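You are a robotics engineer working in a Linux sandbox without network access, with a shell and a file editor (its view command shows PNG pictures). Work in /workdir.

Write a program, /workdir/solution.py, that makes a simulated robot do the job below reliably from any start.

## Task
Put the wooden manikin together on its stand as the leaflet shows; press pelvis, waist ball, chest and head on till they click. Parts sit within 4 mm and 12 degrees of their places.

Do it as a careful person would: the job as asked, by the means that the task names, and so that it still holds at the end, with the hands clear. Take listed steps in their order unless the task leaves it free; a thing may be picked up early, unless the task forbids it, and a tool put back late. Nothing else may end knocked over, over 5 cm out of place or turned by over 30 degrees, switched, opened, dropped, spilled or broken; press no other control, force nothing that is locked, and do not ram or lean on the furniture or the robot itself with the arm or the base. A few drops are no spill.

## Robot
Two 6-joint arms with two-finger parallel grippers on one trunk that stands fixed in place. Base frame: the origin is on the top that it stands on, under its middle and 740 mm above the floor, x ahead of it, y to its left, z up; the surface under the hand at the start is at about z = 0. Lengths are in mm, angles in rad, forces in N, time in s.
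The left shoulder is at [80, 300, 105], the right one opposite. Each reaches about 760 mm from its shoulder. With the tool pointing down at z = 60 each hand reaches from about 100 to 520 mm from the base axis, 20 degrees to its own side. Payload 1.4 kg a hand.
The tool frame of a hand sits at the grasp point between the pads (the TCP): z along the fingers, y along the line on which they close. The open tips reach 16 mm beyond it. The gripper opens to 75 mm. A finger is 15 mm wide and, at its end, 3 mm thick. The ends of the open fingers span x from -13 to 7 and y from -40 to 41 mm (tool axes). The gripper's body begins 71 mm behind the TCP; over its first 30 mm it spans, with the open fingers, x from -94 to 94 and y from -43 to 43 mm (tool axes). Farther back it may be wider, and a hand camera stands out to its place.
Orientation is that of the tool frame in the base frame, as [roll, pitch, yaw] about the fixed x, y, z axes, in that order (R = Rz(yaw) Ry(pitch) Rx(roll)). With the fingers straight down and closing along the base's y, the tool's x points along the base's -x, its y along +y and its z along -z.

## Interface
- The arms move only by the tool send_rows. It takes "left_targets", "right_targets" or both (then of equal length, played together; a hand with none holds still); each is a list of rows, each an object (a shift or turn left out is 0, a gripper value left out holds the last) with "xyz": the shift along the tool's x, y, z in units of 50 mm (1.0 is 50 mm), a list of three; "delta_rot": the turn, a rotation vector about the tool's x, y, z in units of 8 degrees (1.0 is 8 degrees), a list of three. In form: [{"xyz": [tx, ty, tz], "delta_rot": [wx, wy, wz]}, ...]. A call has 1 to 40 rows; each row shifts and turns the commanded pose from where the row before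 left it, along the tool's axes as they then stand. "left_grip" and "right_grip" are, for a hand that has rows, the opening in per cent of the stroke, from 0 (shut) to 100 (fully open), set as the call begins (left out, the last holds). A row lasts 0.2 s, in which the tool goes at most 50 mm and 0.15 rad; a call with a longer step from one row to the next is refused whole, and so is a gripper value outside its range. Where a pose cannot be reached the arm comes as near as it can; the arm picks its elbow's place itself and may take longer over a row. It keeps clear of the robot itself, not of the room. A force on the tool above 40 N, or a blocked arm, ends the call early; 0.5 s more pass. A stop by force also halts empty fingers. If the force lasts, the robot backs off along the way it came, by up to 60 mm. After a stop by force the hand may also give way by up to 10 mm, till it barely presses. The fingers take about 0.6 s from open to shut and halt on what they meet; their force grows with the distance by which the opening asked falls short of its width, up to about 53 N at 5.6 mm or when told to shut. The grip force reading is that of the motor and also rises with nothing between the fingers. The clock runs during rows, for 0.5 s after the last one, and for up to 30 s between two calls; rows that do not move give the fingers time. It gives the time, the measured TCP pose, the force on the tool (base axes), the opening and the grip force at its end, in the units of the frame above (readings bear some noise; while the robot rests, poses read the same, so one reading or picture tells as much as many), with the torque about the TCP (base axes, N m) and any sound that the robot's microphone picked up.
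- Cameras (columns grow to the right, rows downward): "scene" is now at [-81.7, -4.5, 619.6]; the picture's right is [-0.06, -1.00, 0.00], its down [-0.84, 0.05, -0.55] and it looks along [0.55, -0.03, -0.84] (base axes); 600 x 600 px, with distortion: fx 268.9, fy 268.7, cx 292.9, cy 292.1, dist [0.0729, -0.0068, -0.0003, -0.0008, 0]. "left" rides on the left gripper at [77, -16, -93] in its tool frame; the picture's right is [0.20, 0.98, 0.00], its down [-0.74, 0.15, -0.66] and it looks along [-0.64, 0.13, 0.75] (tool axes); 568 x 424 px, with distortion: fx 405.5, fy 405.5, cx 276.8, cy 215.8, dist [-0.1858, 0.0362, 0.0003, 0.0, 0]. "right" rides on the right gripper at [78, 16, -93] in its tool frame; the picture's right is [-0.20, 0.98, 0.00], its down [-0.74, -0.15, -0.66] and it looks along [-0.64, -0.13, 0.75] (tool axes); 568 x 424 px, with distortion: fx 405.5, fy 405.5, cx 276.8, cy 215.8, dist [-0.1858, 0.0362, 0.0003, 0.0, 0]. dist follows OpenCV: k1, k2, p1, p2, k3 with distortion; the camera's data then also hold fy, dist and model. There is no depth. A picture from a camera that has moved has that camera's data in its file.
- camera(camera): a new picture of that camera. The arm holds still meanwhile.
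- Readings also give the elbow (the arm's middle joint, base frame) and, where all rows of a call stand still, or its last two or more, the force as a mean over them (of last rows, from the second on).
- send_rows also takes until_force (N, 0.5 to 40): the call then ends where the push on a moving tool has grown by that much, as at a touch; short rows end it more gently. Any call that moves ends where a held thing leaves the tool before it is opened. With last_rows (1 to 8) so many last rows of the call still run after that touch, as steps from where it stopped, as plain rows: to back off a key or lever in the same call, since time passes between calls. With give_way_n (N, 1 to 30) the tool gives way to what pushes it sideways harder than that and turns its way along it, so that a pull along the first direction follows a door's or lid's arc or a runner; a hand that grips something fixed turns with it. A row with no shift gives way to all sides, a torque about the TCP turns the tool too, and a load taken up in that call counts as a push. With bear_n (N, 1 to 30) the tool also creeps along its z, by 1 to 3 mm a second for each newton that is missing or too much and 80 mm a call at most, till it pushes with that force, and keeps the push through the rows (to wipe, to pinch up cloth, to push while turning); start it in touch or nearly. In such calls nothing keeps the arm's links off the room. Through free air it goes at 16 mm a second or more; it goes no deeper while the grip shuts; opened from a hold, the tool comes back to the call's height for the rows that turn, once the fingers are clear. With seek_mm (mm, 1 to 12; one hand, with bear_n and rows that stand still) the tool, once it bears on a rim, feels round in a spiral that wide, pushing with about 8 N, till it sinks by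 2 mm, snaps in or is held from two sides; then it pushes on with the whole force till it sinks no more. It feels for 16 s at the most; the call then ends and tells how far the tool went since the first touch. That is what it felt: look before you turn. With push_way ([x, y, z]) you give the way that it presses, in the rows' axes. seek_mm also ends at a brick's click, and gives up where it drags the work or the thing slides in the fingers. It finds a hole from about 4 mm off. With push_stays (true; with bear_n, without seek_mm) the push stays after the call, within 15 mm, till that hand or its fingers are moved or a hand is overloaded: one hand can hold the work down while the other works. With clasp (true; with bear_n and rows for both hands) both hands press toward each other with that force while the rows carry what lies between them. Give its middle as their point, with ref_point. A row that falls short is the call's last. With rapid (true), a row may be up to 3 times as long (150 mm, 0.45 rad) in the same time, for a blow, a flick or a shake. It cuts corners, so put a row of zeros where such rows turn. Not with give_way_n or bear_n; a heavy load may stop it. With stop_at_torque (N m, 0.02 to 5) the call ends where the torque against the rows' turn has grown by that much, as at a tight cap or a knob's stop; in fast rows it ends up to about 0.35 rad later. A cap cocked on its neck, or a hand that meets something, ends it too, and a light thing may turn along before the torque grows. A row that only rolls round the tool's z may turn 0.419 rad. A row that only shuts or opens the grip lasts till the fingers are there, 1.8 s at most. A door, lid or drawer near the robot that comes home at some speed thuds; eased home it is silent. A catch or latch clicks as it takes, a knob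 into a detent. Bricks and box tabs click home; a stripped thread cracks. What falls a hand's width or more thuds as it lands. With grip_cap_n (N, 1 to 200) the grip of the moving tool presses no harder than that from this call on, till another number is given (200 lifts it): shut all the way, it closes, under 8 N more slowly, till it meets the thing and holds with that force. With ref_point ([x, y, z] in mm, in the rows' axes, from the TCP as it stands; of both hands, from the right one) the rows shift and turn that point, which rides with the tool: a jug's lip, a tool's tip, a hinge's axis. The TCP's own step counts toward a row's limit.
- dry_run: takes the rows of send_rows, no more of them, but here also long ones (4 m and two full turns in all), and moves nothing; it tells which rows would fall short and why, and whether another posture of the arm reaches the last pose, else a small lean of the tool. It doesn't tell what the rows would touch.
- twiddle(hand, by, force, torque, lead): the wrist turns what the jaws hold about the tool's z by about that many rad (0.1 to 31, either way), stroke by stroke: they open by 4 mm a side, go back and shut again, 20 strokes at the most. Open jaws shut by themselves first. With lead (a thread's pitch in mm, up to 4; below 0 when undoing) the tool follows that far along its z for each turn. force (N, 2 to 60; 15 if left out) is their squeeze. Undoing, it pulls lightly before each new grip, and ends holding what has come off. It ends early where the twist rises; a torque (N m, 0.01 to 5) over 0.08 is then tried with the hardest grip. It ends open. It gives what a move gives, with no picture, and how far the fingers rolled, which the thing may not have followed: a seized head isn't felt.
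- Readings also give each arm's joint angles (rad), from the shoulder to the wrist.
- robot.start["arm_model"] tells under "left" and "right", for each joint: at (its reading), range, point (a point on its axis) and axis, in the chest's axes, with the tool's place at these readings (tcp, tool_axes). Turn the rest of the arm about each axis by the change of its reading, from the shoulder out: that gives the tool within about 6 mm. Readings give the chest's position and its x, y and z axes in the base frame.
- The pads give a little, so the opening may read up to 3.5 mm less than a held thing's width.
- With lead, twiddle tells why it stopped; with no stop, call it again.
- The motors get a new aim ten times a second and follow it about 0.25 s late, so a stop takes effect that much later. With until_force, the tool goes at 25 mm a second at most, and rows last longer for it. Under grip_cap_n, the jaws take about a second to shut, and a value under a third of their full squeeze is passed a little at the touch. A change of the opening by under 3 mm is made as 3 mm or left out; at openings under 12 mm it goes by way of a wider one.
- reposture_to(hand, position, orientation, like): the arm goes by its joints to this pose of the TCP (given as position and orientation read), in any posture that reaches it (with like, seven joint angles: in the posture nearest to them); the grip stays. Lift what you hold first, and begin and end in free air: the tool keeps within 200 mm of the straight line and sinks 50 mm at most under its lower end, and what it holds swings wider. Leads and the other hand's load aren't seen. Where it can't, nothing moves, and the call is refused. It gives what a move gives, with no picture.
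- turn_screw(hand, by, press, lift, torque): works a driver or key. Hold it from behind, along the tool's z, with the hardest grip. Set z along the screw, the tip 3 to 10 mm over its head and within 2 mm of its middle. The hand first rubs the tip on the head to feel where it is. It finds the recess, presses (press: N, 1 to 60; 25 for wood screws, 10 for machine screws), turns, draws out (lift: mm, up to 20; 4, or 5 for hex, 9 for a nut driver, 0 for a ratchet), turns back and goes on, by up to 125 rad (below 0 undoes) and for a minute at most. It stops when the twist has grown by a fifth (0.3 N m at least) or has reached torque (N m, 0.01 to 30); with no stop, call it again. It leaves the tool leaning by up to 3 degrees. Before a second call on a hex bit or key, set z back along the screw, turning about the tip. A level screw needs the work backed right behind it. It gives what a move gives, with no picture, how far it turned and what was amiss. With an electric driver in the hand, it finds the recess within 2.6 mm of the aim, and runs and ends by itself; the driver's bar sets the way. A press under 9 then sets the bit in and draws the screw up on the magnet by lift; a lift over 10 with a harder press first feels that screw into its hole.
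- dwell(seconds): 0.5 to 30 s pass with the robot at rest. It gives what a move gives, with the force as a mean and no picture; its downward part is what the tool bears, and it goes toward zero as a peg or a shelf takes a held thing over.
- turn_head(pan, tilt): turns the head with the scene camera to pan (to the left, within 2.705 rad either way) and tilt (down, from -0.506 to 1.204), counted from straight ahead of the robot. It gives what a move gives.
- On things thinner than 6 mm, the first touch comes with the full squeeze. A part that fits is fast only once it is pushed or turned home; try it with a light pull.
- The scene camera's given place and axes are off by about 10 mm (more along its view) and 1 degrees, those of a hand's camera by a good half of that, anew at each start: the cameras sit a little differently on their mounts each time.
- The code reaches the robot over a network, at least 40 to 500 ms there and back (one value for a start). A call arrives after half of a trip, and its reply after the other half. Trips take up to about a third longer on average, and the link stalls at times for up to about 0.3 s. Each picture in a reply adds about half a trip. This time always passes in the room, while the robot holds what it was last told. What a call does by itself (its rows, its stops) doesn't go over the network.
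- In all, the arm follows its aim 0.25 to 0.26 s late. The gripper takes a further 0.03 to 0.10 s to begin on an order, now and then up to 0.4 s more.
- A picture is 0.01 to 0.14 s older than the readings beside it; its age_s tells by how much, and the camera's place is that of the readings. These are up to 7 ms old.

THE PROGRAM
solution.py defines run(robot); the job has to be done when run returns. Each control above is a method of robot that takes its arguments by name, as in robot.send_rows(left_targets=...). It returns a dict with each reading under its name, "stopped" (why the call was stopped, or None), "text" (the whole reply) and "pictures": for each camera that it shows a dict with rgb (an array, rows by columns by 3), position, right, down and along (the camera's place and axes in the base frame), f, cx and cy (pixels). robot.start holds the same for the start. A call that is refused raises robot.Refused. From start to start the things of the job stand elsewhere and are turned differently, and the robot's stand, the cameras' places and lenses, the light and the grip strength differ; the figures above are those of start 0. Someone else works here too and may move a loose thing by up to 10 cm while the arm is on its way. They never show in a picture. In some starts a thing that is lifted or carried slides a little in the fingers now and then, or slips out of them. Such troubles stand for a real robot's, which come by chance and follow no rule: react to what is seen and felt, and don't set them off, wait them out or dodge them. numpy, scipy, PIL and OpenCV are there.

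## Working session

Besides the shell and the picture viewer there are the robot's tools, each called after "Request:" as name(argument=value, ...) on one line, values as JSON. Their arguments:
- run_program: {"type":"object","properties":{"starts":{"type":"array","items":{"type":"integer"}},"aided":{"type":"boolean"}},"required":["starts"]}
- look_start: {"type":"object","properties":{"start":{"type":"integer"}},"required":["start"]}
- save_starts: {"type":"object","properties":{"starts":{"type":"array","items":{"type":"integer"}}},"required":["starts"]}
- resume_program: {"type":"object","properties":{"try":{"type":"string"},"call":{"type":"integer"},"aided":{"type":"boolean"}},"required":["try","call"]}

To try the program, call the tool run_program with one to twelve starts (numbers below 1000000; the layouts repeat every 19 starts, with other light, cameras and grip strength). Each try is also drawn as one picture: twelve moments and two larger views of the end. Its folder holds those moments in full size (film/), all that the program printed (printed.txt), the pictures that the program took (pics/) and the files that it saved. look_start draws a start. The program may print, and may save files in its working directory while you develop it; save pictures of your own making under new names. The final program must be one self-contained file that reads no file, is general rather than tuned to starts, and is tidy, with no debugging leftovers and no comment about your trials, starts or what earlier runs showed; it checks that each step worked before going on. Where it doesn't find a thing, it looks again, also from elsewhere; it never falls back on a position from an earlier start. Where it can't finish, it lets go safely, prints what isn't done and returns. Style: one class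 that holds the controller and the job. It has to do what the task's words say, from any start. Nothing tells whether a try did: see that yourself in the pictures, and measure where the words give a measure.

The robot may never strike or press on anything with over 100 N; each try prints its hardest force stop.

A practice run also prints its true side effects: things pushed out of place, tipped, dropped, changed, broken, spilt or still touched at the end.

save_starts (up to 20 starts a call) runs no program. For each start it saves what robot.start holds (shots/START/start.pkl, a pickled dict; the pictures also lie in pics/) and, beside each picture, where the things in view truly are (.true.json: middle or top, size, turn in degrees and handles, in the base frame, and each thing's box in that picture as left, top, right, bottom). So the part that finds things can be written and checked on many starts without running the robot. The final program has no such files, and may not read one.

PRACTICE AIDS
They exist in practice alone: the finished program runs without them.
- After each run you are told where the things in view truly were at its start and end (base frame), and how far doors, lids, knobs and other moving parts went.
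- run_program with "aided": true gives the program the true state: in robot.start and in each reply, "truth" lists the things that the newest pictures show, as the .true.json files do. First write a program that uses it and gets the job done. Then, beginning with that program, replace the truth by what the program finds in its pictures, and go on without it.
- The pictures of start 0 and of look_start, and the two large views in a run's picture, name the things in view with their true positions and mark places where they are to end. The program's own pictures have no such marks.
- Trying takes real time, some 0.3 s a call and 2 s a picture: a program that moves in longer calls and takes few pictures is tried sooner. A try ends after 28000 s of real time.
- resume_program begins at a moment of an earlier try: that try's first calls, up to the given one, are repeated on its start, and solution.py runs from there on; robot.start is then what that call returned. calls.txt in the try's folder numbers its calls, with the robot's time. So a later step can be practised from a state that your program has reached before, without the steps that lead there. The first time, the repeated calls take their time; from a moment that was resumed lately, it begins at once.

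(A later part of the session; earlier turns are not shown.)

```bash
cd /workdir/dev; wc -l src/*.py; cat e72.py; cat ed.py
```

```text
    96 src/00_head.py
   140 src/10_arm.py
   152 src/20_solids.py
   238 src/25_kinds.py
   112 src/30_pictures.py
   184 src/40_edges.py
   315 src/50_core.py
   380 src/60_seeing.py
   300 src/70_planning.py
   285 src/80_handling.py
   122 src/90_job.py
  2324 total
from ed import *
func('guard_room','''def guard_room(hand, joints, gaps):
    """For each row of joint readings, how far the fingers are from where the robot stops them short of the arm's plate."""
    points = carry(inverse(link_poses(hand, joints)[-1]), arm_foot(hand) + GUARDED_POINTS)
    points[..., 1] = np.abs(points[..., 1]) - gaps[:, None] / 2
    return (np.linalg.norm(points[:, :, None] - FINGER_GUARDS[:, :3], axis=-1) - FINGER_GUARDS[:, 3]).min((1, 2))
''')
sub('''GUARDED_EDGES = np.array(list(product((-32, -11, 11, 32), (-100, 100), (-50,))), float)
''','''# The robot keeps two points beside each arm's foot out of some balls round each finger.
GUARDED_POINTS = np.array([(10, -70, -64), (10, 70, -64)])
FINGER_GUARDS = np.array([(-1, -3, 18, 51), (2, 16, -27, 49), (-49, 1, -47, 67), (-85, 10, -58, 62)])
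''')
sub('''        alive = np.isfinite(costs[keep])
        keep, joints = keep[alive], joints[0, alive]
        if len(keep):
            costs[keep] += self.staleness(hand, joints) + 6 * (1 - guard_room(hand, joints, gaps[keep]) / 25).clip(0)
        return costs
''','''        costs[keep] += self.staleness(hand, joints[0])
        return costs
''')
sub("np.min([room, own_room(hand, links, gaps), (middles[..., 2] - radii).min(1) - 2], 0)","np.min([room, own_room(hand, links, gaps), guard_room(hand, joints, gaps), (middles[..., 2] - radii).min(1) - 2], 0)")
import glob
def sub(a,b):
    fs=[f for f in glob.glob('/workdir/dev/src/*.py') if a in open(f).read()]
    assert len(fs)==1 and open(fs[0]).read().count(a)==1,(fs,a)
    s=open(fs[0]).read(); open(fs[0],'w').write(s.replace(a,b))
def func(name,new,indent='    '):
    """replace a whole def"""
    import re
    pat=re.compile(r'^'+indent+'def '+name+r'\(.*?(?=^(?:'+indent+r'def |'+indent+r'# -----|\S)|\Z)',re.S|re.M)
    fs=[f for f in glob.glob('/workdir/dev/src/*.py') if pat.search(open(f).read())]
    assert len(fs)==1,(fs,name)
    s=open(fs[0]).read(); m=pat.search(s); old=m.group(0); tail=old[len(old.rstrip('\n')):]
    open(fs[0],'w').write(s[:m.start()]+(new.strip('\n')+tail if new else '')+s[m.end():])
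```

```bash
cd /workdir/dev; cat src/20_solids.py; cat t72.py
```

```text
# ---------------------------------------------------------------- solids

def solid(points, stuff=None):
    """The convex hull of some points. Its outline is looked for in pictures only if it has a stuff."""
    points = np.asarray(points, float)
    hull = ConvexHull(points)
    points = points[hull.vertices]
    middle = (points.min(0) + points.max(0)) / 2
    return Record(points=points, planes=np.unique(hull.equations.round(5), axis=0), stuff=stuff,
                  middle=middle, radius=np.linalg.norm(points - middle, axis=1).max())


def block(xs, ys, zs, stuff=None):
    return solid(list(product(xs, ys, zs)), stuff)


def bevelled(xs, ys, zs, stuff, bevel=0.7):
    ends = np.array([xs, ys, zs])
    return solid([corner for face in np.eye(3) for corner in product(*ends + np.outer(1 - face, (bevel, -bevel)))], stuff)


def loft(rows, stuff=None, at=(0, 0, 0), power=2.0, corners=32):
    """A solid round about z, from rows of (z, radius) or (z, half depth, half width); a higher power is squarer."""
    angles = np.arange(corners) * 2 * np.pi / corners
    ring = np.c_[np.cos(angles), np.sin(angles)]
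    ring *= (1 + (np.pi / corners) ** 2 / 3) / np.linalg.norm(ring, power, axis=1, keepdims=True)
    return solid(np.concatenate([np.c_[ring * row[1:], np.full(corners, row[0])] for row in rows]) + at, stuff)


def ball(middle, radius, low, high, stuff, at=(0, 0, 0)):
    """A ball on the z axis, cut flat at two heights."""
    angles = np.linspace(*np.arcsin(np.clip((np.array([low, high]) - middle) / radius, -0.99, 0.99)), 9)
    return loft(np.c_[middle + radius * np.sin(angles), radius * np.cos(angles)], stuff, at, corners=24)


def skin(pieces, spacing):
    """Points about that far apart all over some solids."""
    found = []
    for piece in pieces:
        corners = piece.points[ConvexHull(piece.points).simplices]
        steps = int(np.linalg.norm(corners - np.roll(corners, 1, 1), axis=2).max() / spacing * 2) + 1
        shares = np.array([(i, j, steps - i - j) for i in range(steps + 1) for j in range(steps + 1 - i)]) / steps
        found.append((shares @ corners).reshape(-1, 3))
    found = np.concatenate(found)
    return found[np.unique(np.round(found / spacing), axis=0, return_index=True)[1]]


def as_balls(points, radius):
    return np.c_[points, np.full(len(points), radius)]


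def bundle(pieces, margins):
    """Solids, each grown by a margin, in the form that distance_to takes."""
    planes = [piece.planes - [0, 0, 0, margin] for piece, margin in zip(pieces, margins)]
    return np.concatenate(planes).astype(np.float32), np.cumsum([0] + [len(p) for p in planes[:-1]])


def distance_to(bundled, points):
    planes, starts = bundled
    return np.maximum.reduceat(planes[:, :3] @ points.astype(np.float32).T + planes[:, 3:], starts).min(0)


# ---------------------------------------------------------------- the hand

def finger_piece(rows):
    """A piece of the finger on the tool's +y side, from rows of (z, lowest x, highest x, thickness)."""
    return solid([(x, y, z) for z, low, high, thick in rows for x in (low, high) for y in (0, thick)])


FINGER = [finger_piece([(16, -6, 6, 3), (-12, -32, 7, 7)]),
          finger_piece([(-12, -32, 7, 7), (-32, -50, 8, 15), (-65, -50, 9, 27)]),
          finger_piece([(-32, -50, -49, 15), (-52, -95, -49, 22), (-65, -95, -49, 27)])]
PALM = [block((-96, 9), (-43, 43), (-63, -88)),
        loft([(-88, 31), (-190, 31)], at=(-44, 0, 0), corners=8),
        block((-96, -60), (-25, 25), (-88, -114)),
        solid([(x, y + dy, z + dz) for x, y, z in ((-14, 8, -122), (85, 16, -110))
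               for dy in (-6, 6) for dz in (-7, 7)]),
        block((70, 103), (2, 32), (-92, -124))]
FINGER_BUNDLE = bundle(FINGER, (0, 1, 3))
PALM_BUNDLE = bundle(PALM, [5] * len(PALM))
FINGER_CORNERS = np.concatenate([piece.points for piece in FINGER])
PALM_CORNERS = np.concatenate([piece.points for piece in PALM])
HAND_MIDDLE, HAND_HALF = np.array([[3.0], [0.0], [-90.0]]), np.array([[105.0], [68.0], [107.0]])
OPEN_GAP, LEAST_GAP, EMPTY_GAP, AMPLE_ROOM = 75.0, 13.0, 1.5, 12.0
FINGER_SKIN, PALM_SKIN = np.r_[skin(FINGER[:1], 4), skin(FINGER[1:], 10)], skin(PALM, 16)
ARM_BALLS = ([(1, (0, 0, z), 55) for z in (60, 110, 160, 210, 264)] + [(2, (-60, 0, z), 48) for z in (40, 90, 140, 190, 245)]
             + [(3, (0, 0, 40), 46), (3, (0, 0, 74), 46), (3, (-42, 0, 74), 44)])
GUARDED_EDGES = np.array(list(product((-32, -11, 11, 32), (-100, 100), (-50,))), float)


def hand_distance(hand, points, gap):
    """How far points given in the tool frame are from the hand."""
    x, y, z = points.T
    return np.minimum(distance_to(FINGER_BUNDLE, np.c_[x, np.abs(y) - gap / 2, z]),
                      distance_to(PALM_BUNDLE, np.c_[x, -SIDE[hand] * y, z]))


def hand_room(hand, tool, gap, balls):
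    """How far the hand is from some rows of (x, y, z, radius), as long as that is not ample."""
    local = tool[:3, :3].T @ (balls[:, :3] - tool[:3, 3]).T
    near = (np.abs(local - HAND_MIDDLE) - HAND_HALF).max(0) < balls[:, 3] + AMPLE_ROOM
    return (hand_distance(hand, local[:, near].T, gap) - balls[near, 3]).min(initial=AMPLE_ROOM)


def hand_corners(hand, tools, gaps):
    """The corners of the fingers and those of the rest of the hand, for each tool pose."""
    finger = FINGER_CORNERS + np.multiply.outer(gaps, [(0, 0.5, 0)])
    return (carry(tools, np.concatenate([finger, finger * (1, -1, 1)], -2)),
            carry(tools, PALM_CORNERS * (1, -SIDE[hand], 1)))


def hand_skin(hand, gap):
    """Points all over a hand, in its tool frame."""
    finger = FINGER_SKIN + (0, gap / 2, 0)
    return np.r_[finger, finger * (1, -1, 1), PALM_SKIN * (1, -SIDE[hand], 1)]


def opening(width, manner):
    """How wide the fingers open round a part. Round a peg they stay over the face that it stands on."""
    return np.minimum(width + np.where(width < THIN, 7, manner.spare), OPEN_GAP)


def hands_room(giver, taking, given_width, taken_width):
    """How near two hands get as one takes a part from the other. The taker's pose is in the giver's tool frame."""
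    taker = OTHER[giver]
    coming = carry(taking @ shift(np.outer([0, -14, -30], UP)), hand_skin(taker, opening(taken_width, MEETING)))
    room = hand_distance(giver, coming.reshape(-1, 3), given_width).min()
    if room < 0:
        return room
    return min(room, hand_distance(giver, carry(taking, hand_skin(taker, taken_width)), given_width + 9).min() + 1)


def own_room(hand, links, gaps):
    """For each of some postures, how far the hand is from a safe zone round its own arm's foot and upper arm."""
    steps = np.outer([0, 30, 60, 90], UP)
    points = carry(inverse(links[-1]), np.concatenate([carry(links[0], -steps), carry(links[1], steps)], 1))
    distances = hand_distance(hand, points.reshape(-1, 3), np.repeat(gaps, 8)).reshape(-1, 8)
    return np.minimum((distances - np.repeat([57, 40], 4)).min(1), (inverse(links[0]) @ links[4])[:, 0, 3] - 50)


def guard_room(hand, joints, gaps):
    """For each row of joint readings, how far the hand is from the box round the arm's foot that the robot keeps it out of."""
    points = carry(inverse(link_poses(hand, joints)[-1]), arm_foot(hand) + GUARDED_EDGES)
    return hand_distance(hand, points.reshape(-1, 3), np.repeat(gaps, len(GUARDED_EDGES))).reshape(points.shape[:2]).min(1)


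def arm_balls(links):
    """The middles of balls that cover the arm's links, and their radii."""
    middles = np.stack([(links[link] @ np.r_[place, 1])[..., :3] for link, place, _ in ARM_BALLS], -2)
    return middles, np.array([radius for _, _, radius in ARM_BALLS], float)
from t30 import *
np.set_printoptions(precision=1,suppress=True,linewidth=220)
EDGE,FREE=pickle.load(open('/workdir/tmp/guard2.pkl','rb'))
g=lambda S:np.array([guard_room(h,q[None],np.array([w]))[0] for h,q,w,_ in S])
print(g(EDGE[:30]),np.sort(g(FREE))[:30])
for p in ('050_start116/ck_0538','049_start97/ck_0470','044_start21/ck_0056','044_start2/ck_0056'):
    b,_=load(f'/workdir/runs/{p}.pkl'); b.furnish(); t=next(t for t in b.things if t.kind is HEAD); h='right'; b.things=[b.figure,t]
    centre=carry(t.pose,HEAD.core.mean(0)); pts=carry(t.pose,HEAD.rough_skin); print(p,centre); N=40000; ch=np.random.default_rng(0)
    for gap in (24,):
      for hd in (70,80,90):
        way=about(2,np.radians(hd))[:,0]
        behind,aside,depth,yaw,lean,pitch=ch.uniform((12,-16,0,-0.5,-0.9,-0.2),(40,16,16,0.5,0.9,0.5),(N,6)).T
        T=make_pose(about(2,np.radians(hd)+yaw)@about(0,np.pi+lean)@about(1,pitch),centre-np.outer(behind,way))@shift(np.c_[0*aside,aside,-depth])
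        costs=np.zeros(N); n=[]
        for k,s in enumerate((0,20,45,70,100)):
            keep=np.isfinite(costs)
            costs[keep]+=b.pose_costs(h,shift(way*s)@T[keep],np.full(keep.sum(),gap*1.),PUSHING,b.obstacles(t) if k else b.obstacles()); n.append(int(np.isfinite(costs).sum()))
        ok=np.nonzero(np.isfinite(costs))[0]; print(' ',gap,hd,n)
        for k in ok[np.abs(aside[ok]).argsort()[:3]]: print('      ',costs[k].round(1),np.r_[behind[k],aside[k],depth[k]],np.degrees([yaw[k],lean[k],pitch[k]]),np.degrees(b.joints_for(h,T[k])).round())
```

```bash
cd /workdir/dev; cat src/00_head.py src/10_arm.py src/50_core.py
```

```text
"""Puts the wooden drawing manikin together on its stand.

Lengths are in mm, angles in rad. A pose is a 4 x 4 matrix. A part's own frame has its origin in the
middle of its underside and its z along its length.
"""
from contextlib import suppress
from itertools import combinations, product
from types import SimpleNamespace as Record

import cv2
import numpy as np
from scipy import ndimage, sparse
from scipy.sparse.csgraph import connected_components
from scipy.spatial import ConvexHull, cKDTree
from scipy.spatial.distance import cdist
from scipy.spatial.transform import Rotation
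from scipy.special import softmax

HANDS = ("left", "right")
SIDE = {"left": 1.0, "right": -1.0}
OTHER = {"left": "right", "right": "left"}
UP = np.array([0.0, 0.0, 1.0])


# ---------------------------------------------------------------- poses

def turn(vector):
    """The rotation matrix of a rotation vector, or of each of several."""
    return Rotation.from_rotvec(np.asarray(vector, float)).as_matrix()


def turn_vector(matrix):
    return Rotation.from_matrix(matrix).as_rotvec()


def about(axis, angle):
    """The rotation matrix about axis 0, 1 or 2, for an angle or an array of angles."""
    angle = np.asarray(angle, float)
    i, j = (axis + 1) % 3, (axis + 2) % 3
    matrix = np.zeros(angle.shape + (3, 3))
    matrix[..., axis, axis] = 1
    matrix[..., i, i] = matrix[..., j, j] = np.cos(angle)
    matrix[..., j, i] = np.sin(angle)
    matrix[..., i, j] = -np.sin(angle)
    return matrix


def make_pose(rotation=np.eye(3), position=(0, 0, 0)):
    rotation, position = np.asarray(rotation, float), np.asarray(position, float)
    pose = np.zeros(np.broadcast_shapes(rotation.shape[:-2], position.shape[:-1]) + (4, 4))
    pose[..., :3, :3], pose[..., :3, 3], pose[..., 3, 3] = rotation, position, 1
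    return pose


def shift(vector):
    return make_pose(position=vector)


def inverse(pose):
    back = np.swapaxes(pose[..., :3, :3], -1, -2)
    return make_pose(back, -(back @ pose[..., :3, 3:])[..., 0])


def carry(pose, points):
    """Points given in a pose's frame, in the frame that the pose is given in."""
    origin = pose[:3, 3] if pose.ndim == 2 else pose[..., None, :3, 3]
    return np.asarray(points, float) @ np.swapaxes(pose[..., :3, :3], -1, -2) + origin


def nudge(pose, step):
    """The pose shifted by step[:3] and turned about its own origin by step[3:], both in the base axes."""
    return make_pose(turn(step[3:]) @ pose[:3, :3], pose[:3, 3] + step[:3])


def deviation(pose, reference):
    """The nudge that takes the reference to the pose."""
    return np.r_[pose[:3, 3] - reference[:3, 3], turn_vector(pose[:3, :3] @ reference[:3, :3].T)]


def unit(vector):
    vector = np.asarray(vector, float)
    return vector / np.maximum(np.linalg.norm(vector, axis=-1, keepdims=True), 1e-12)


def cross_matrix(vector):
    return np.cross(np.eye(3), np.asarray(vector, float)[..., None, :])


def angle_between(a, b):
    return np.arccos(np.clip(np.sum(unit(a) * unit(b), -1), -1, 1))


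def heading_of(pose):
    return np.arctan2(pose[1, 0], pose[0, 0])


# ---------------------------------------------------------------- the arm

SHOULDER, UPPER_ARM, FOREARM, FOREARM_BEND, WRIST = 20.0, 264.0, 252.25, 0.2401, 74.0
TCP_OFFSET = np.array([44.0, 0.0, 166.2])
JOINT_LOW = np.array([-2.583, -1.536, 0.45, -1.536, 0.035, -2.059])
JOINT_HIGH = np.array([3.019, 2.059, 3.054, 1.536, 3.107, 2.059])
JOINT_LEVERS = np.array([450.0, 450.0, 400.0, 270.0, 220.0, 140.0])
JOINT_SAG = np.radians([0, 0.04, 0.08, 0.24, 0.7, 0])             # per N m of load
JOINT_STIFFNESS = np.array([80, 80, 80, 10, 10, 10]) * 1e3       # N mm per rad
JOINT_PLAY = np.radians([0.115, 0.01, 0, 0, 0.055, 0.02])
LINK_MASSES = ((1, 1.47, (0, 0, 132)), (2, 0.98, (-30, 0, 122)), (3, 0.47, (0, 0, 37)),
               (4, 0.4, (0, 0, 10)), (5, 0.7, (-34, 0, -96)))

# An arm's errors: its camera's shift and turn on the mount, the joints' zeros, its foot's shift and lean.
ERROR_SPREAD = np.r_[4, 4, 8, [0.012] * 3, [0.03] * 6, [7] * 3, 0.005, 0.015]
ERROR_COUNT = len(ERROR_SPREAD)


def arm_foot(hand):
    return np.array([60.0, 300.0 * SIDE[hand], 105.0])


def link_poses(hand, joints):
    """The poses of the six links; the last is the tool's."""
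    q, side = np.moveaxis(np.asarray(joints, float), -1, 0), SIDE[hand]
    steps = ((about(2, -side * q[0]), arm_foot(hand)),
             (about(1, q[1]), (SHOULDER, 0, 0)),
             (about(1, q[2]), (0, 0, UPPER_ARM)),
             (about(1, q[3]), (-FOREARM * np.sin(FOREARM_BEND), 0, FOREARM * np.cos(FOREARM_BEND))),
             (about(0, -side * (q[4] - np.pi / 2)), (0, 0, WRIST)),
             (about(2, -side * q[5]), (0, 0, 0)))
    poses = [np.eye(4)]
    for rotation, position in steps:
        poses.append(poses[-1] @ make_pose(rotation, position))
    return poses[1:-1] + [poses[-1] @ shift(TCP_OFFSET)]


def joint_axes(hand, links):
    """Each joint's direction and a point on it."""
    side = SIDE[hand]
    ways = [links[i][..., :3, axis] * sign
            for i, (axis, sign) in enumerate(((2, -side), (1, 1), (1, 1), (1, 1), (0, -side), (2, -side)))]
    return np.stack(ways, -2), np.stack([links[i][..., :3, 3] for i in (0, 1, 2, 3, 4, 4)], -2)


def solve_joints(hand, pose):
    """The joint angles that give a tool pose; nan where it is too far."""
    rotation, side = pose[..., :3, :3], SIDE[hand]
    wrist = pose[..., :3, 3] - rotation @ TCP_OFFSET - arm_foot(hand)
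    heading = np.arctan2(wrist[..., 1], wrist[..., 0])
    local = about(2, -heading) @ rotation
    pitch = (np.arctan2(local[..., 0, 2], local[..., 2, 2]) + 0.8) % (2 * np.pi) - 0.8
    swing = np.arcsin(np.clip(-local[..., 1, 2], -1, 1))
    out = np.hypot(wrist[..., 0], wrist[..., 1]) - SHOULDER - WRIST * np.sin(pitch)
    up = wrist[..., 2] - WRIST * np.cos(pitch)
    cosine = (out ** 2 + up ** 2 - UPPER_ARM ** 2 - FOREARM ** 2) / (2 * UPPER_ARM * FOREARM)
    bend = np.arccos(np.where(np.abs(cosine) <= 1, cosine, np.nan))
    lean = np.arctan2(out, up) - np.arctan2(FOREARM * np.sin(bend), UPPER_ARM + FOREARM * np.cos(bend))
    rest = about(0, -swing) @ about(1, -pitch) @ local
    roll = np.arctan2(rest[..., 1, 0], rest[..., 0, 0])
    elbow = bend + FOREARM_BEND
    return np.stack([-side * heading, lean, elbow, pitch - lean - elbow, np.pi / 2 - side * swing, -side * roll], -1)


def joint_room(joints):
    """How far the joint nearest to its end is from it; negative where the pose is out of reach."""
    return np.nan_to_num(np.minimum(joints - JOINT_LOW, JOINT_HIGH - joints).min(-1), nan=-1.0)


def sag(hand, joints):
    """How far the joints give under the arm's own weight."""
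    links = link_poses(hand, joints)
    ways, points = joint_axes(hand, links)
    torque = 0.0
    for link, mass, middle in LINK_MASSES:
        lever = (links[link] @ np.r_[middle, 1])[..., None, :3] - points
        torque = torque + (np.cross(lever, UP * -9.81e-3 * mass) * ways).sum(-1) * (np.arange(6) <= link)
    return JOINT_SAG * torque


def foot_error(hand, errors):
    return make_pose(turn(np.r_[errors[15:], 0]), arm_foot(hand) + errors[12:15]) @ shift(-arm_foot(hand))


def true_links(hand, joints, play, errors):
    """Where the links truly are at these joint readings."""
    angles = joints + errors[6:12] + sag(hand, joints) - JOINT_PLAY * play
    foot = foot_error(hand, errors)
    return [foot @ link for link in link_poses(hand, angles)]


def true_camera(hand, joints, play, errors, mount):
    """Where the hand's camera truly is, and how that changes with each of the arm's errors."""
    links = true_links(hand, joints, play, errors)
    pose = links[-1] @ mount @ make_pose(turn(errors[3:6]), errors[:3])
    ways, points = joint_axes(hand, links)
    change = np.zeros((6, ERROR_COUNT))
    change[:3, :3] = change[3:, 3:6] = pose[:3, :3]
    change[:, 6:12] = np.r_[np.cross(ways, pose[:3, 3] - points).T, ways.T]
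    change[:3, 12:15] = np.eye(3)
    change[:, 15:] = np.r_[-cross_matrix(pose[:3, 3] - arm_foot(hand)), np.eye(3)][:, :2]
    return pose, change


def joint_span(a, b):
    """About how far the hand goes between two sets of joint angles."""
    return np.linalg.norm((a - b) * JOINT_LEVERS, axis=-1)


def connect(start, goal, is_free, chance):
    """Joint angles from start to goal with free straight lines between them, by a random tree from each; or None."""
    if is_free(start, goal):
        return [start, goal]
    trees = [[[start]], [[goal]]]
    for attempt in range(300):
        mine, theirs = trees[attempt % 2], trees[1 - attempt % 2]
        sample = mine[0][0] + (goal - start) * chance.uniform(-0.3, 0.3) * (attempt > 5)
        sample[1] -= chance.uniform(0.1, 0.6)
        sample = np.clip(sample + chance.normal(0, min(0.01 * attempt, 0.5), 6), JOINT_LOW + 0.12, JOINT_HIGH - 0.12)
        branch = min(mine, key=lambda way: joint_span(way[-1], sample))
        if is_free(branch[-1], sample):
            mine.append(branch + [sample])
            for other in sorted(theirs, key=lambda way: joint_span(way[-1], sample))[:2]:
                if is_free(sample, other[-1]):
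                    return tighten((mine[-1] + other[::-1])[::-1 if attempt % 2 else 1], is_free, chance)
    return None


def tighten(path, is_free, chance):
    """The path with its corners drawn in as far as it stays free."""
    for _ in range(30):
        if len(path) > 2:
            k = chance.integers(1, len(path) - 1)
            before, corner, after = path[k - 1:k + 2]
            drawn = corner + ((before + after) / 2 - corner) * chance.uniform(0, 1) * (chance.random(6) < 0.6)
            if len(path) > 3 and is_free(before, after):
                del path[k]
            elif is_free(before, drawn) and is_free(drawn, after):
                path[k] = drawn
    return path


# ---------------------------------------------------------------- the controller and the job

ROW_SHIFT, ROW_TURN, MOST_ROWS = 50.0, np.radians(8), 40
PARK = np.radians([-25, -35, 115, 45, 90, 0])
SURVEY = {"left": np.radians([[13, -34, 106, 80, 106, -76], [52, 18, 74, 75, 131, -106], [64, 21, 63, 80, 120, -55],
                              [42, 33, 40, 70, 108, 10], [45, 6, 77, 68, 49, 56], [38, 4, 87, 78, 36, 65],
                              [36, -6, 88, 63, 48, 86], [51, 7, 86, 46, 31, 75], [25, -30, 109, 80, 76, 103],
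                              [11, -9, 85, 80, 31, 80], [-12, -4, 88, 78, 34, 89], [23, -1, 123, -29, 41, 82]]),
          "right": np.radians([[4, -22, 116, 77, 32, 63], [-3, -31, 107, 65, 30, 92], [-4, -31, 107, 75, 62, 75],
                               [43, -18, 91, 78, 88, 104], [44, 5, 89, 62, 50, 87], [19, 16, 77, 61, 39, 101],
                               [37, -7, 124, -19, 115, 82], [53, 5, 77, 80, 110, -58], [34, 23, 52, 76, 95, -46],
                               [-4, -18, 105, 65, 102, -105], [11, -27, 107, 80, 103, -106],
                               [5, -40, 119, 80, 117, -100], [42, -2, 118, -6, 142, -78]])}
UNSEEN_HEIGHT = 190.0
# The robot's mast and the plates that its arms stand on, as rows of (x, y, z, radius).
TRUNK = np.array([(0, 0, z, 45) for z in range(0, 640, 40)]
                 + [(x, side * y, 6, 9) for x, y, side in product(range(16, 80, 12), range(204, 400, 12), (1, -1))], float)
TRAVEL_MARGIN, CRUISING_HEIGHT = 8.0, 110.0
GONE, DOUBTFUL, STILL_THERE, FOUND, CERTAIN = 0.15, 0.25, 0.33, 0.48, 0.62        # shares of a thing's outline
# How far a view may be from where the joint readings put it.
FIXED_VIEW, SURVEY_VIEW, LOOSE_VIEW = np.repeat([(0.05, 0.0002), (0.25, 0.0008), (1.2, 0.004)], 3, axis=1)
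GRIP_FORCE, PRESS_FORCES = 30.0, (4, 7, 10, 13, 16, 20, 24, 28, 32)
LIFT, HOVER = 30.0, 3.5
PINCH = UP * 5                      # about where the pads meet a part, in the tool's frame
MEETING_LOW, MEETING_HIGH = (170, -170, 150), (330, 130, 300)
STOPOVER_COST, HANDOVER_COST, UNKNOWN_COST = 1.5, 3.0, 9.0
MOST_MOVES, MOST_SETBACKS = 200, 20

Setback = RuntimeError


def make_manner(spare, slack=0.0, standoff=40.0, rise=LIFT, back=0.0):
    """A way to go about a grasp.

    The fingers open wider than the part by the spare. Slack is how much of the room round the hand is given up.
    The hand comes straight on from the standoff; with the part it rises and draws back.
    """
    return Record(spare=spare, slack=slack, standoff=standoff, rise=rise, back=back)


PICKING, SQUEEZING = make_manner(15), make_manner(8, slack=4.5, rise=9, back=40)
UNHOOKING, PRISING = make_manner(9, rise=20), make_manner(8, slack=4.5, rise=20)
PUSHING = make_manner(0, slack=4.5, rise=0)
MEETING, LEAVING, FITTING = make_manner(11, standoff=60, rise=0), make_manner(10), make_manner(7, rise=22)


class ManikinBuilder:
    def __init__(self, robot):
        self.robot = robot
        self.reading = robot.start
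        self.chance = np.random.default_rng(0)
        self.arms = {hand: Record(errors=np.zeros(ERROR_COUNT), play=np.zeros(6), trim=np.zeros(3), aim=self.read_pose(hand),
                                  mount=None, held=None, grasp=None, pinched=None, width=0.0, purpose=None, barred=[], tried=[])
                     for hand in HANDS}
        self.things, self.seats, self.furniture = [], make_seats(), TRUNK
        self.figure = None                  # the stand with the parts that are on it
        self.clues, self.searched = [], []  # places at which to look for missing things, and those looked at
        self.clicked = False

    # ------------------------------------------------------------ readings

    def read_pose(self, hand):
        rotation = Rotation.from_euler("xyz", self.reading[hand + "_orientation"]).as_matrix()
        return make_pose(rotation, self.reading[hand + "_position"])

    def joints(self, hand):
        return solve_joints(hand, self.read_pose(hand))

    def gap(self, hand):
        return float(self.reading[hand + "_finger_gap"])

    def has_lost_hold(self, hand):
        arm = self.arms[hand]
        return arm.held is not None and self.gap(hand) < max(arm.width - 5, EMPTY_GAP)

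    def links(self, hand, joints, play=0.0):
        return true_links(hand, joints, play, self.arms[hand].errors)

    def tool(self, hand):
        """Where the tool truly is."""
        return self.links(hand, self.joints(hand), self.arms[hand].play)[-1]

    def joints_for(self, hand, pose):
        """The joint readings at which the tool truly has a pose, or each of several."""
        errors = self.arms[hand].errors
        angles = solve_joints(hand, inverse(foot_error(hand, errors)) @ pose)
        return angles - errors[6:12] - sag(hand, angles)

    # ------------------------------------------------------------ moving

    def send(self, hand, aims, rest=0, **options):
        """Takes the commanded pose through some poses. A move that is cut short is a setback."""
        arm = self.arms[hand]
        aims = list(aims)
        aims += [aims[-1] if aims else arm.aim] * rest
        for first in range(0, len(aims), MOST_ROWS):
            batch = aims[first:first + MOST_ROWS]
            steps = [inverse(a) @ b for a, b in zip([arm.aim] + batch, batch)]
            rows = [{"xyz": (step[:3, 3] / ROW_SHIFT).tolist(),
                     "delta_rot": (turn_vector(step[:3, :3]) / ROW_TURN).tolist()} for step in steps]
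            before = self.joints(hand)
            self.reading = self.robot.send_rows(**{hand + "_targets": rows}, **options)
            arm.play = np.clip(arm.play + np.nan_to_num(self.joints(hand) - before) / 0.003, -1, 1)
            arm.aim = batch[-1]
            self.clicked |= any(sound in str(self.reading.get("heard")) for sound in ("snap", "click"))
            self.log_move(hand, len(rows), options)  #D
            if self.reading["stopped"] or "out of reach" in self.reading["text"]:
                reason = self.reading["stopped"] or "out of reach"
                self.reset_aim(hand)
                raise Setback(f"the {hand} arm stopped: {reason}")
            if self.has_lost_hold(hand):
                raise Setback(f"the {arm.held.kind.name} has left the tool")

    def reset_aim(self, hand):
        """Makes the pose at which a stopped arm has come to rest its commanded one."""
        arm, reading = self.arms[hand], self.robot.dwell(seconds=1.5)
        self.reading = reading
        arm.aim, arm.trim = self.read_pose(hand), np.zeros(3)
        with suppress(self.robot.Refused):
            self.reading = self.robot.reposture_to(hand=hand, position=reading[hand + "_position"],
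                                                   orientation=reading[hand + "_orientation"],
                                                   like=reading[hand + "_joint angles"])

    def grip(self, hand, gap, **options):
        """Opens the fingers to a gap, or shuts them."""
        gap = min(gap, OPEN_GAP)
        if not gap or abs(gap - self.gap(hand)) > 2.5:
            self.send(hand, [], 1, **{hand + "_grip": float(100 * gap / OPEN_GAP)}, **options)
            if gap and abs(gap - self.gap(hand)) > 2.5:
                self.send(hand, [], 2)

    def set_gap(self, hand, gap):
        """Brings empty fingers to a gap. If they might meet something on the way, the hand first goes aside."""
        before = self.gap(hand)
        if abs(gap - before) < 2.5:
            return
        balls = np.r_[self.obstacles(), self.arm_cover(OTHER[hand])]
        if min(hand_room(hand, self.tool(hand), each, balls) for each in np.linspace(before, gap, 5)[1:]) < 6:
            self.travel(hand, PARK)
        self.grip(hand, gap)
        if self.gap(hand) > gap + 4:
            self.grip(hand, before)
            raise Setback(f"something is between the {hand} fingers")

    def glide(self, hand, pose, step=10.0, rest=0):
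        """Takes the tool straight to a pose."""
        arm = self.arms[hand]
        joints = self.joints_for(hand, pose)
        if joint_room(joints) < 0:
            raise Setback(f"the {hand} arm does not reach")
        way = deviation(shift(arm.trim) @ link_poses(hand, joints)[-1], arm.aim)
        count = int(max(np.linalg.norm(way[:3]), 170 * np.linalg.norm(way[3:])) / step) + 1
        self.send(hand, [nudge(arm.aim, way * share) for share in np.arange(1, count + 1) / count], rest)

    def settle(self, hand, pose, within, step=10.0):
        """Glides to a pose and trims the command till the soft joints have truly got there."""
        for _ in range(3):
            self.glide(hand, pose, step, rest=1)
            miss = deviation(pose, self.tool(hand))[:3]
            if np.linalg.norm(miss * (1, 1, 0.45)) < within:
                break
            self.arms[hand].trim = self.arms[hand].trim + np.clip(0.7 * miss, -3, 3)

    def ease(self, hand, way, stir=0.0):
        """Shifts the command slowly. With a radius to stir by it circles on the way, so that what touches slides."""
        count = max(int(np.linalg.norm(way) / 1.2) + 1, int(4 * stir))
        shares = np.arange(1, count + 1) / count
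        circles = about(2, np.arange(count) * 1.3 + self.chance.uniform(0, 7))[..., 0]
        ways = np.outer(shares, way) + circles * stir * np.sqrt(np.sin(np.pi * shares).clip(0))[:, None]
        self.send(hand, shift(ways) @ self.arms[hand].aim, 1)

    def follow(self, hand, path, step=28.0, rest=0):
        """Goes along straight lines between joint readings."""
        arm = self.arms[hand]
        arm.trim = np.zeros(3)
        last, aims = solve_joints(hand, arm.aim), []
        for joints in path:
            fine = link_poses(hand, np.linspace(last, joints, 21))[-1]
            rates = [(np.linalg.norm(way[:3]) / step, np.linalg.norm(way[3:]) / (step * 0.0045))
                     for way in map(deviation, fine[1:], fine[:-1])]
            aims += list(link_poses(hand, np.linspace(last, joints, int(20 * np.max(rates)) + 2)[1:])[-1])
            last = joints
        try:
            self.send(hand, aims, rest)
        except Setback as setback:
            onward = solve_joints(hand, np.array(aims))
            nearest = joint_span(onward, self.joints(hand)).argmin()
            if "left the tool" not in str(setback):
                arm.barred.append(onward[min(nearest + 2, len(aims) - 1)])
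            raise
        if len(aims) > 3:
            lately = self.joints(hand) - solve_joints(hand, aims[-3])
            arm.play = np.where(np.abs(lately) > 0.012, np.sign(lately), arm.play)

    def standing_off(self, hand, tool, manner):
        """The pose from which the tool comes straight on to another: as far back as is wanted and within reach."""
        poses = tool @ shift(np.outer(np.linspace(0.3, 1, 8) * -manner.standoff, UP))
        return poses[np.nonzero(joint_room(self.joints_for(hand, poses)) > 0.02)[0].max(initial=0)]

    def travel(self, hand, joints, rest=0):
        """Goes to some joint readings round all that is in the way, the other arm going aside if need be."""
        path = self.find_path(hand, self.joints(hand), joints)
        aside = None if path else self.find_path(OTHER[hand], self.joints(OTHER[hand]), PARK)
        if aside:
            self.follow(OTHER[hand], aside)
            path = self.find_path(hand, self.joints(hand), joints)
        if not path:
            raise Setback(f"the {hand} arm finds no clear way")
        self.follow(hand, path, rest=rest)

    # ------------------------------------------------------------ keeping clear

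    def obstacles(self, *without):
        """The furniture and the things that no hand holds, as rows of (x, y, z, radius). Missing ones count where they were."""
        placed = [(thing.kind, thing.haunt if thing.pose is None else thing.pose) for thing in self.things
                  if thing not in without and not self.holder(thing)]
        return np.concatenate([self.furniture] + [as_balls(carry(pose, kind.skin), 0.5) for kind, pose in placed if pose is not None])

    def link_cover(self, hand, joints):
        """An arm without its hand, as rows of (x, y, z, radius)."""
        middles, radii = arm_balls(self.links(hand, joints))
        return np.r_[np.c_[middles, radii + 24], [np.r_[arm_foot(hand) - UP * 30, 90]]]

    def arm_cover(self, hand, joints=None, margin=12.0):
        """An arm with its hand and load, as rows of (x, y, z, radius)."""
        joints = self.joints(hand) if joints is None else joints
        tool = self.links(hand, joints)[-1]
        return np.r_[self.link_cover(hand, joints), as_balls(carry(tool, hand_skin(hand, self.gap(hand))), margin),
                     as_balls(carry(tool, self.load(hand)), margin - 9)]

    def holder(self, thing):
        return next((hand for hand, arm in self.arms.items() if arm.held is thing), None)

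    def load(self, hand):
        """Points on what a hand holds, in the tool's frame."""
        arm = self.arms[hand]
        return np.zeros((0, 3)) if arm.held is None else carry(arm.grasp, arm.held.kind.rough_skin)

    def floor(self, points, grow=4.0):
        """The height of what things rest on under each point, with the board taken as somewhat larger."""
        if self.figure is None:
            return np.full(points.shape[:-1], UNSEEN_HEIGHT)
        off_board = np.abs((points[..., :2] - self.board[:2, 3]) @ self.board[:2, :2]) - BOARD_HALF
        return np.where(np.maximum(off_board[..., 0], off_board[..., 1]) < grow, BOARD_TOP, 0.0)

    def on_table(self, thing):
        return middle_of(thing)[2] < 60 and carry(thing.pose, thing.kind.points)[:, 2].min() < BOARD_TOP + 10

    def headroom(self, hand, tools, gaps, load=np.zeros((0, 3))):
        """For each tool pose, how high hand and load are over the table, and over wherever a missing figure may be."""
        fingers, palm = hand_corners(hand, tools, gaps)
        points = np.concatenate([fingers, palm - UP * 7, carry(tools, load)], -2)
        heights = points[..., 2] - self.floor(points)
        if self.figure and self.figure.pose is None:
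            near = np.linalg.norm(points[..., :2] - self.figure.haunt[:2, 3], axis=-1) < 150
            heights -= near * self.figure.kind.points[:, 2].max()
        return heights.min(-1)

    def clearance(self, hand, joints, gaps, balls, load=np.zeros((0, 3))):
        """For each row of joint readings, how far arm, hand and load are from some balls.

        A load may slide, so its distance counts for less.
        """
        links, gaps = self.links(hand, joints), np.broadcast_to(gaps, len(joints))
        room = np.array([hand_room(hand, tool, gap, balls) for tool, gap in zip(links[-1], gaps)])
        middles, radii = arm_balls(links)
        room = np.min([room, own_room(hand, links, gaps), (middles[..., 2] - radii).min(1) - 2], 0)
        for barred in self.arms[hand].barred:
            room = np.minimum(room, joint_span(joints, barred) / 4 - 10)
        coarse = balls[np.unique(np.round(balls[:, :3] / 16) @ (1, 1e3, 1e6), return_index=True)[1]]
        for middle, radius in zip(middles.transpose(1, 0, 2), radii):
            room = np.minimum(room, (cdist(middle, coarse[:, :3]) - coarse[:, 3]).min(1) - radius - 8)
        if len(load):
            distance, nearest = cKDTree(balls[:, :3]).query(carry(links[-1], load))
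            room = np.minimum(room, (distance - balls[nearest, 3]).min(1) / 2.5)
        return room

    def find_path(self, hand, start, goal):
        """A list of joint readings that rises, crosses over the loose things and sinks to the goal, or None."""
        balls = np.r_[self.obstacles(), self.arm_cover(OTHER[hand])]
        gap, load = self.gap(hand), self.load(hand)

        def height(joints):
            return self.headroom(hand, self.links(hand, joints)[-1], gap, load)

        def room(joints):
            return np.minimum(self.clearance(hand, joints, gap, balls, load), height(joints) - level)

        def is_free(a, b, widening=0.1):
            line = np.linspace(a, b, int(joint_span(a, b) / 9) + 2)
            needed = np.minimum(TRAVEL_MARGIN, (margins + widening * joint_span(line[:, None], ends)).min(1))
            return all((room(line[k::4]) >= needed[k::4]).all() for k in range(min(4, len(line))))

        def way_out(end):
            """From a low end the hand rises straight up, or else draws back along its fingers."""
            tool, rise = self.links(hand, end)[-1], CRUISING_HEIGHT - height(end)
            if self.figure and rise > 0:
                for way, widening in [(UP * rise * share, 0.1) for share in (1, 2 / 3, 1 / 3)] + [(-40 * tool[:3, 2], 0.02)]:
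                    joints = self.joints_for(hand, shift(way) @ tool)
                    if joint_room(joints) > 0.05 and is_free(end, joints, widening):
                        return joints
            return end

        level, ends = 0.0, np.array([start, goal])
        margins = room(ends) - 1
        if margins[1] < -1:
            return None
        ends = np.array([way_out(start), way_out(goal)])
        level = np.clip(height(ends).min(), 30, CRUISING_HEIGHT) - 30
        margins = np.minimum(room(ends) - 1, TRAVEL_MARGIN)
        between = connect(*ends, is_free, self.chance)
        return between and [joints for joints, last in zip([*between, goal], [start, *between])
                            if joints is goal or joint_span(joints, last) > 1]
```

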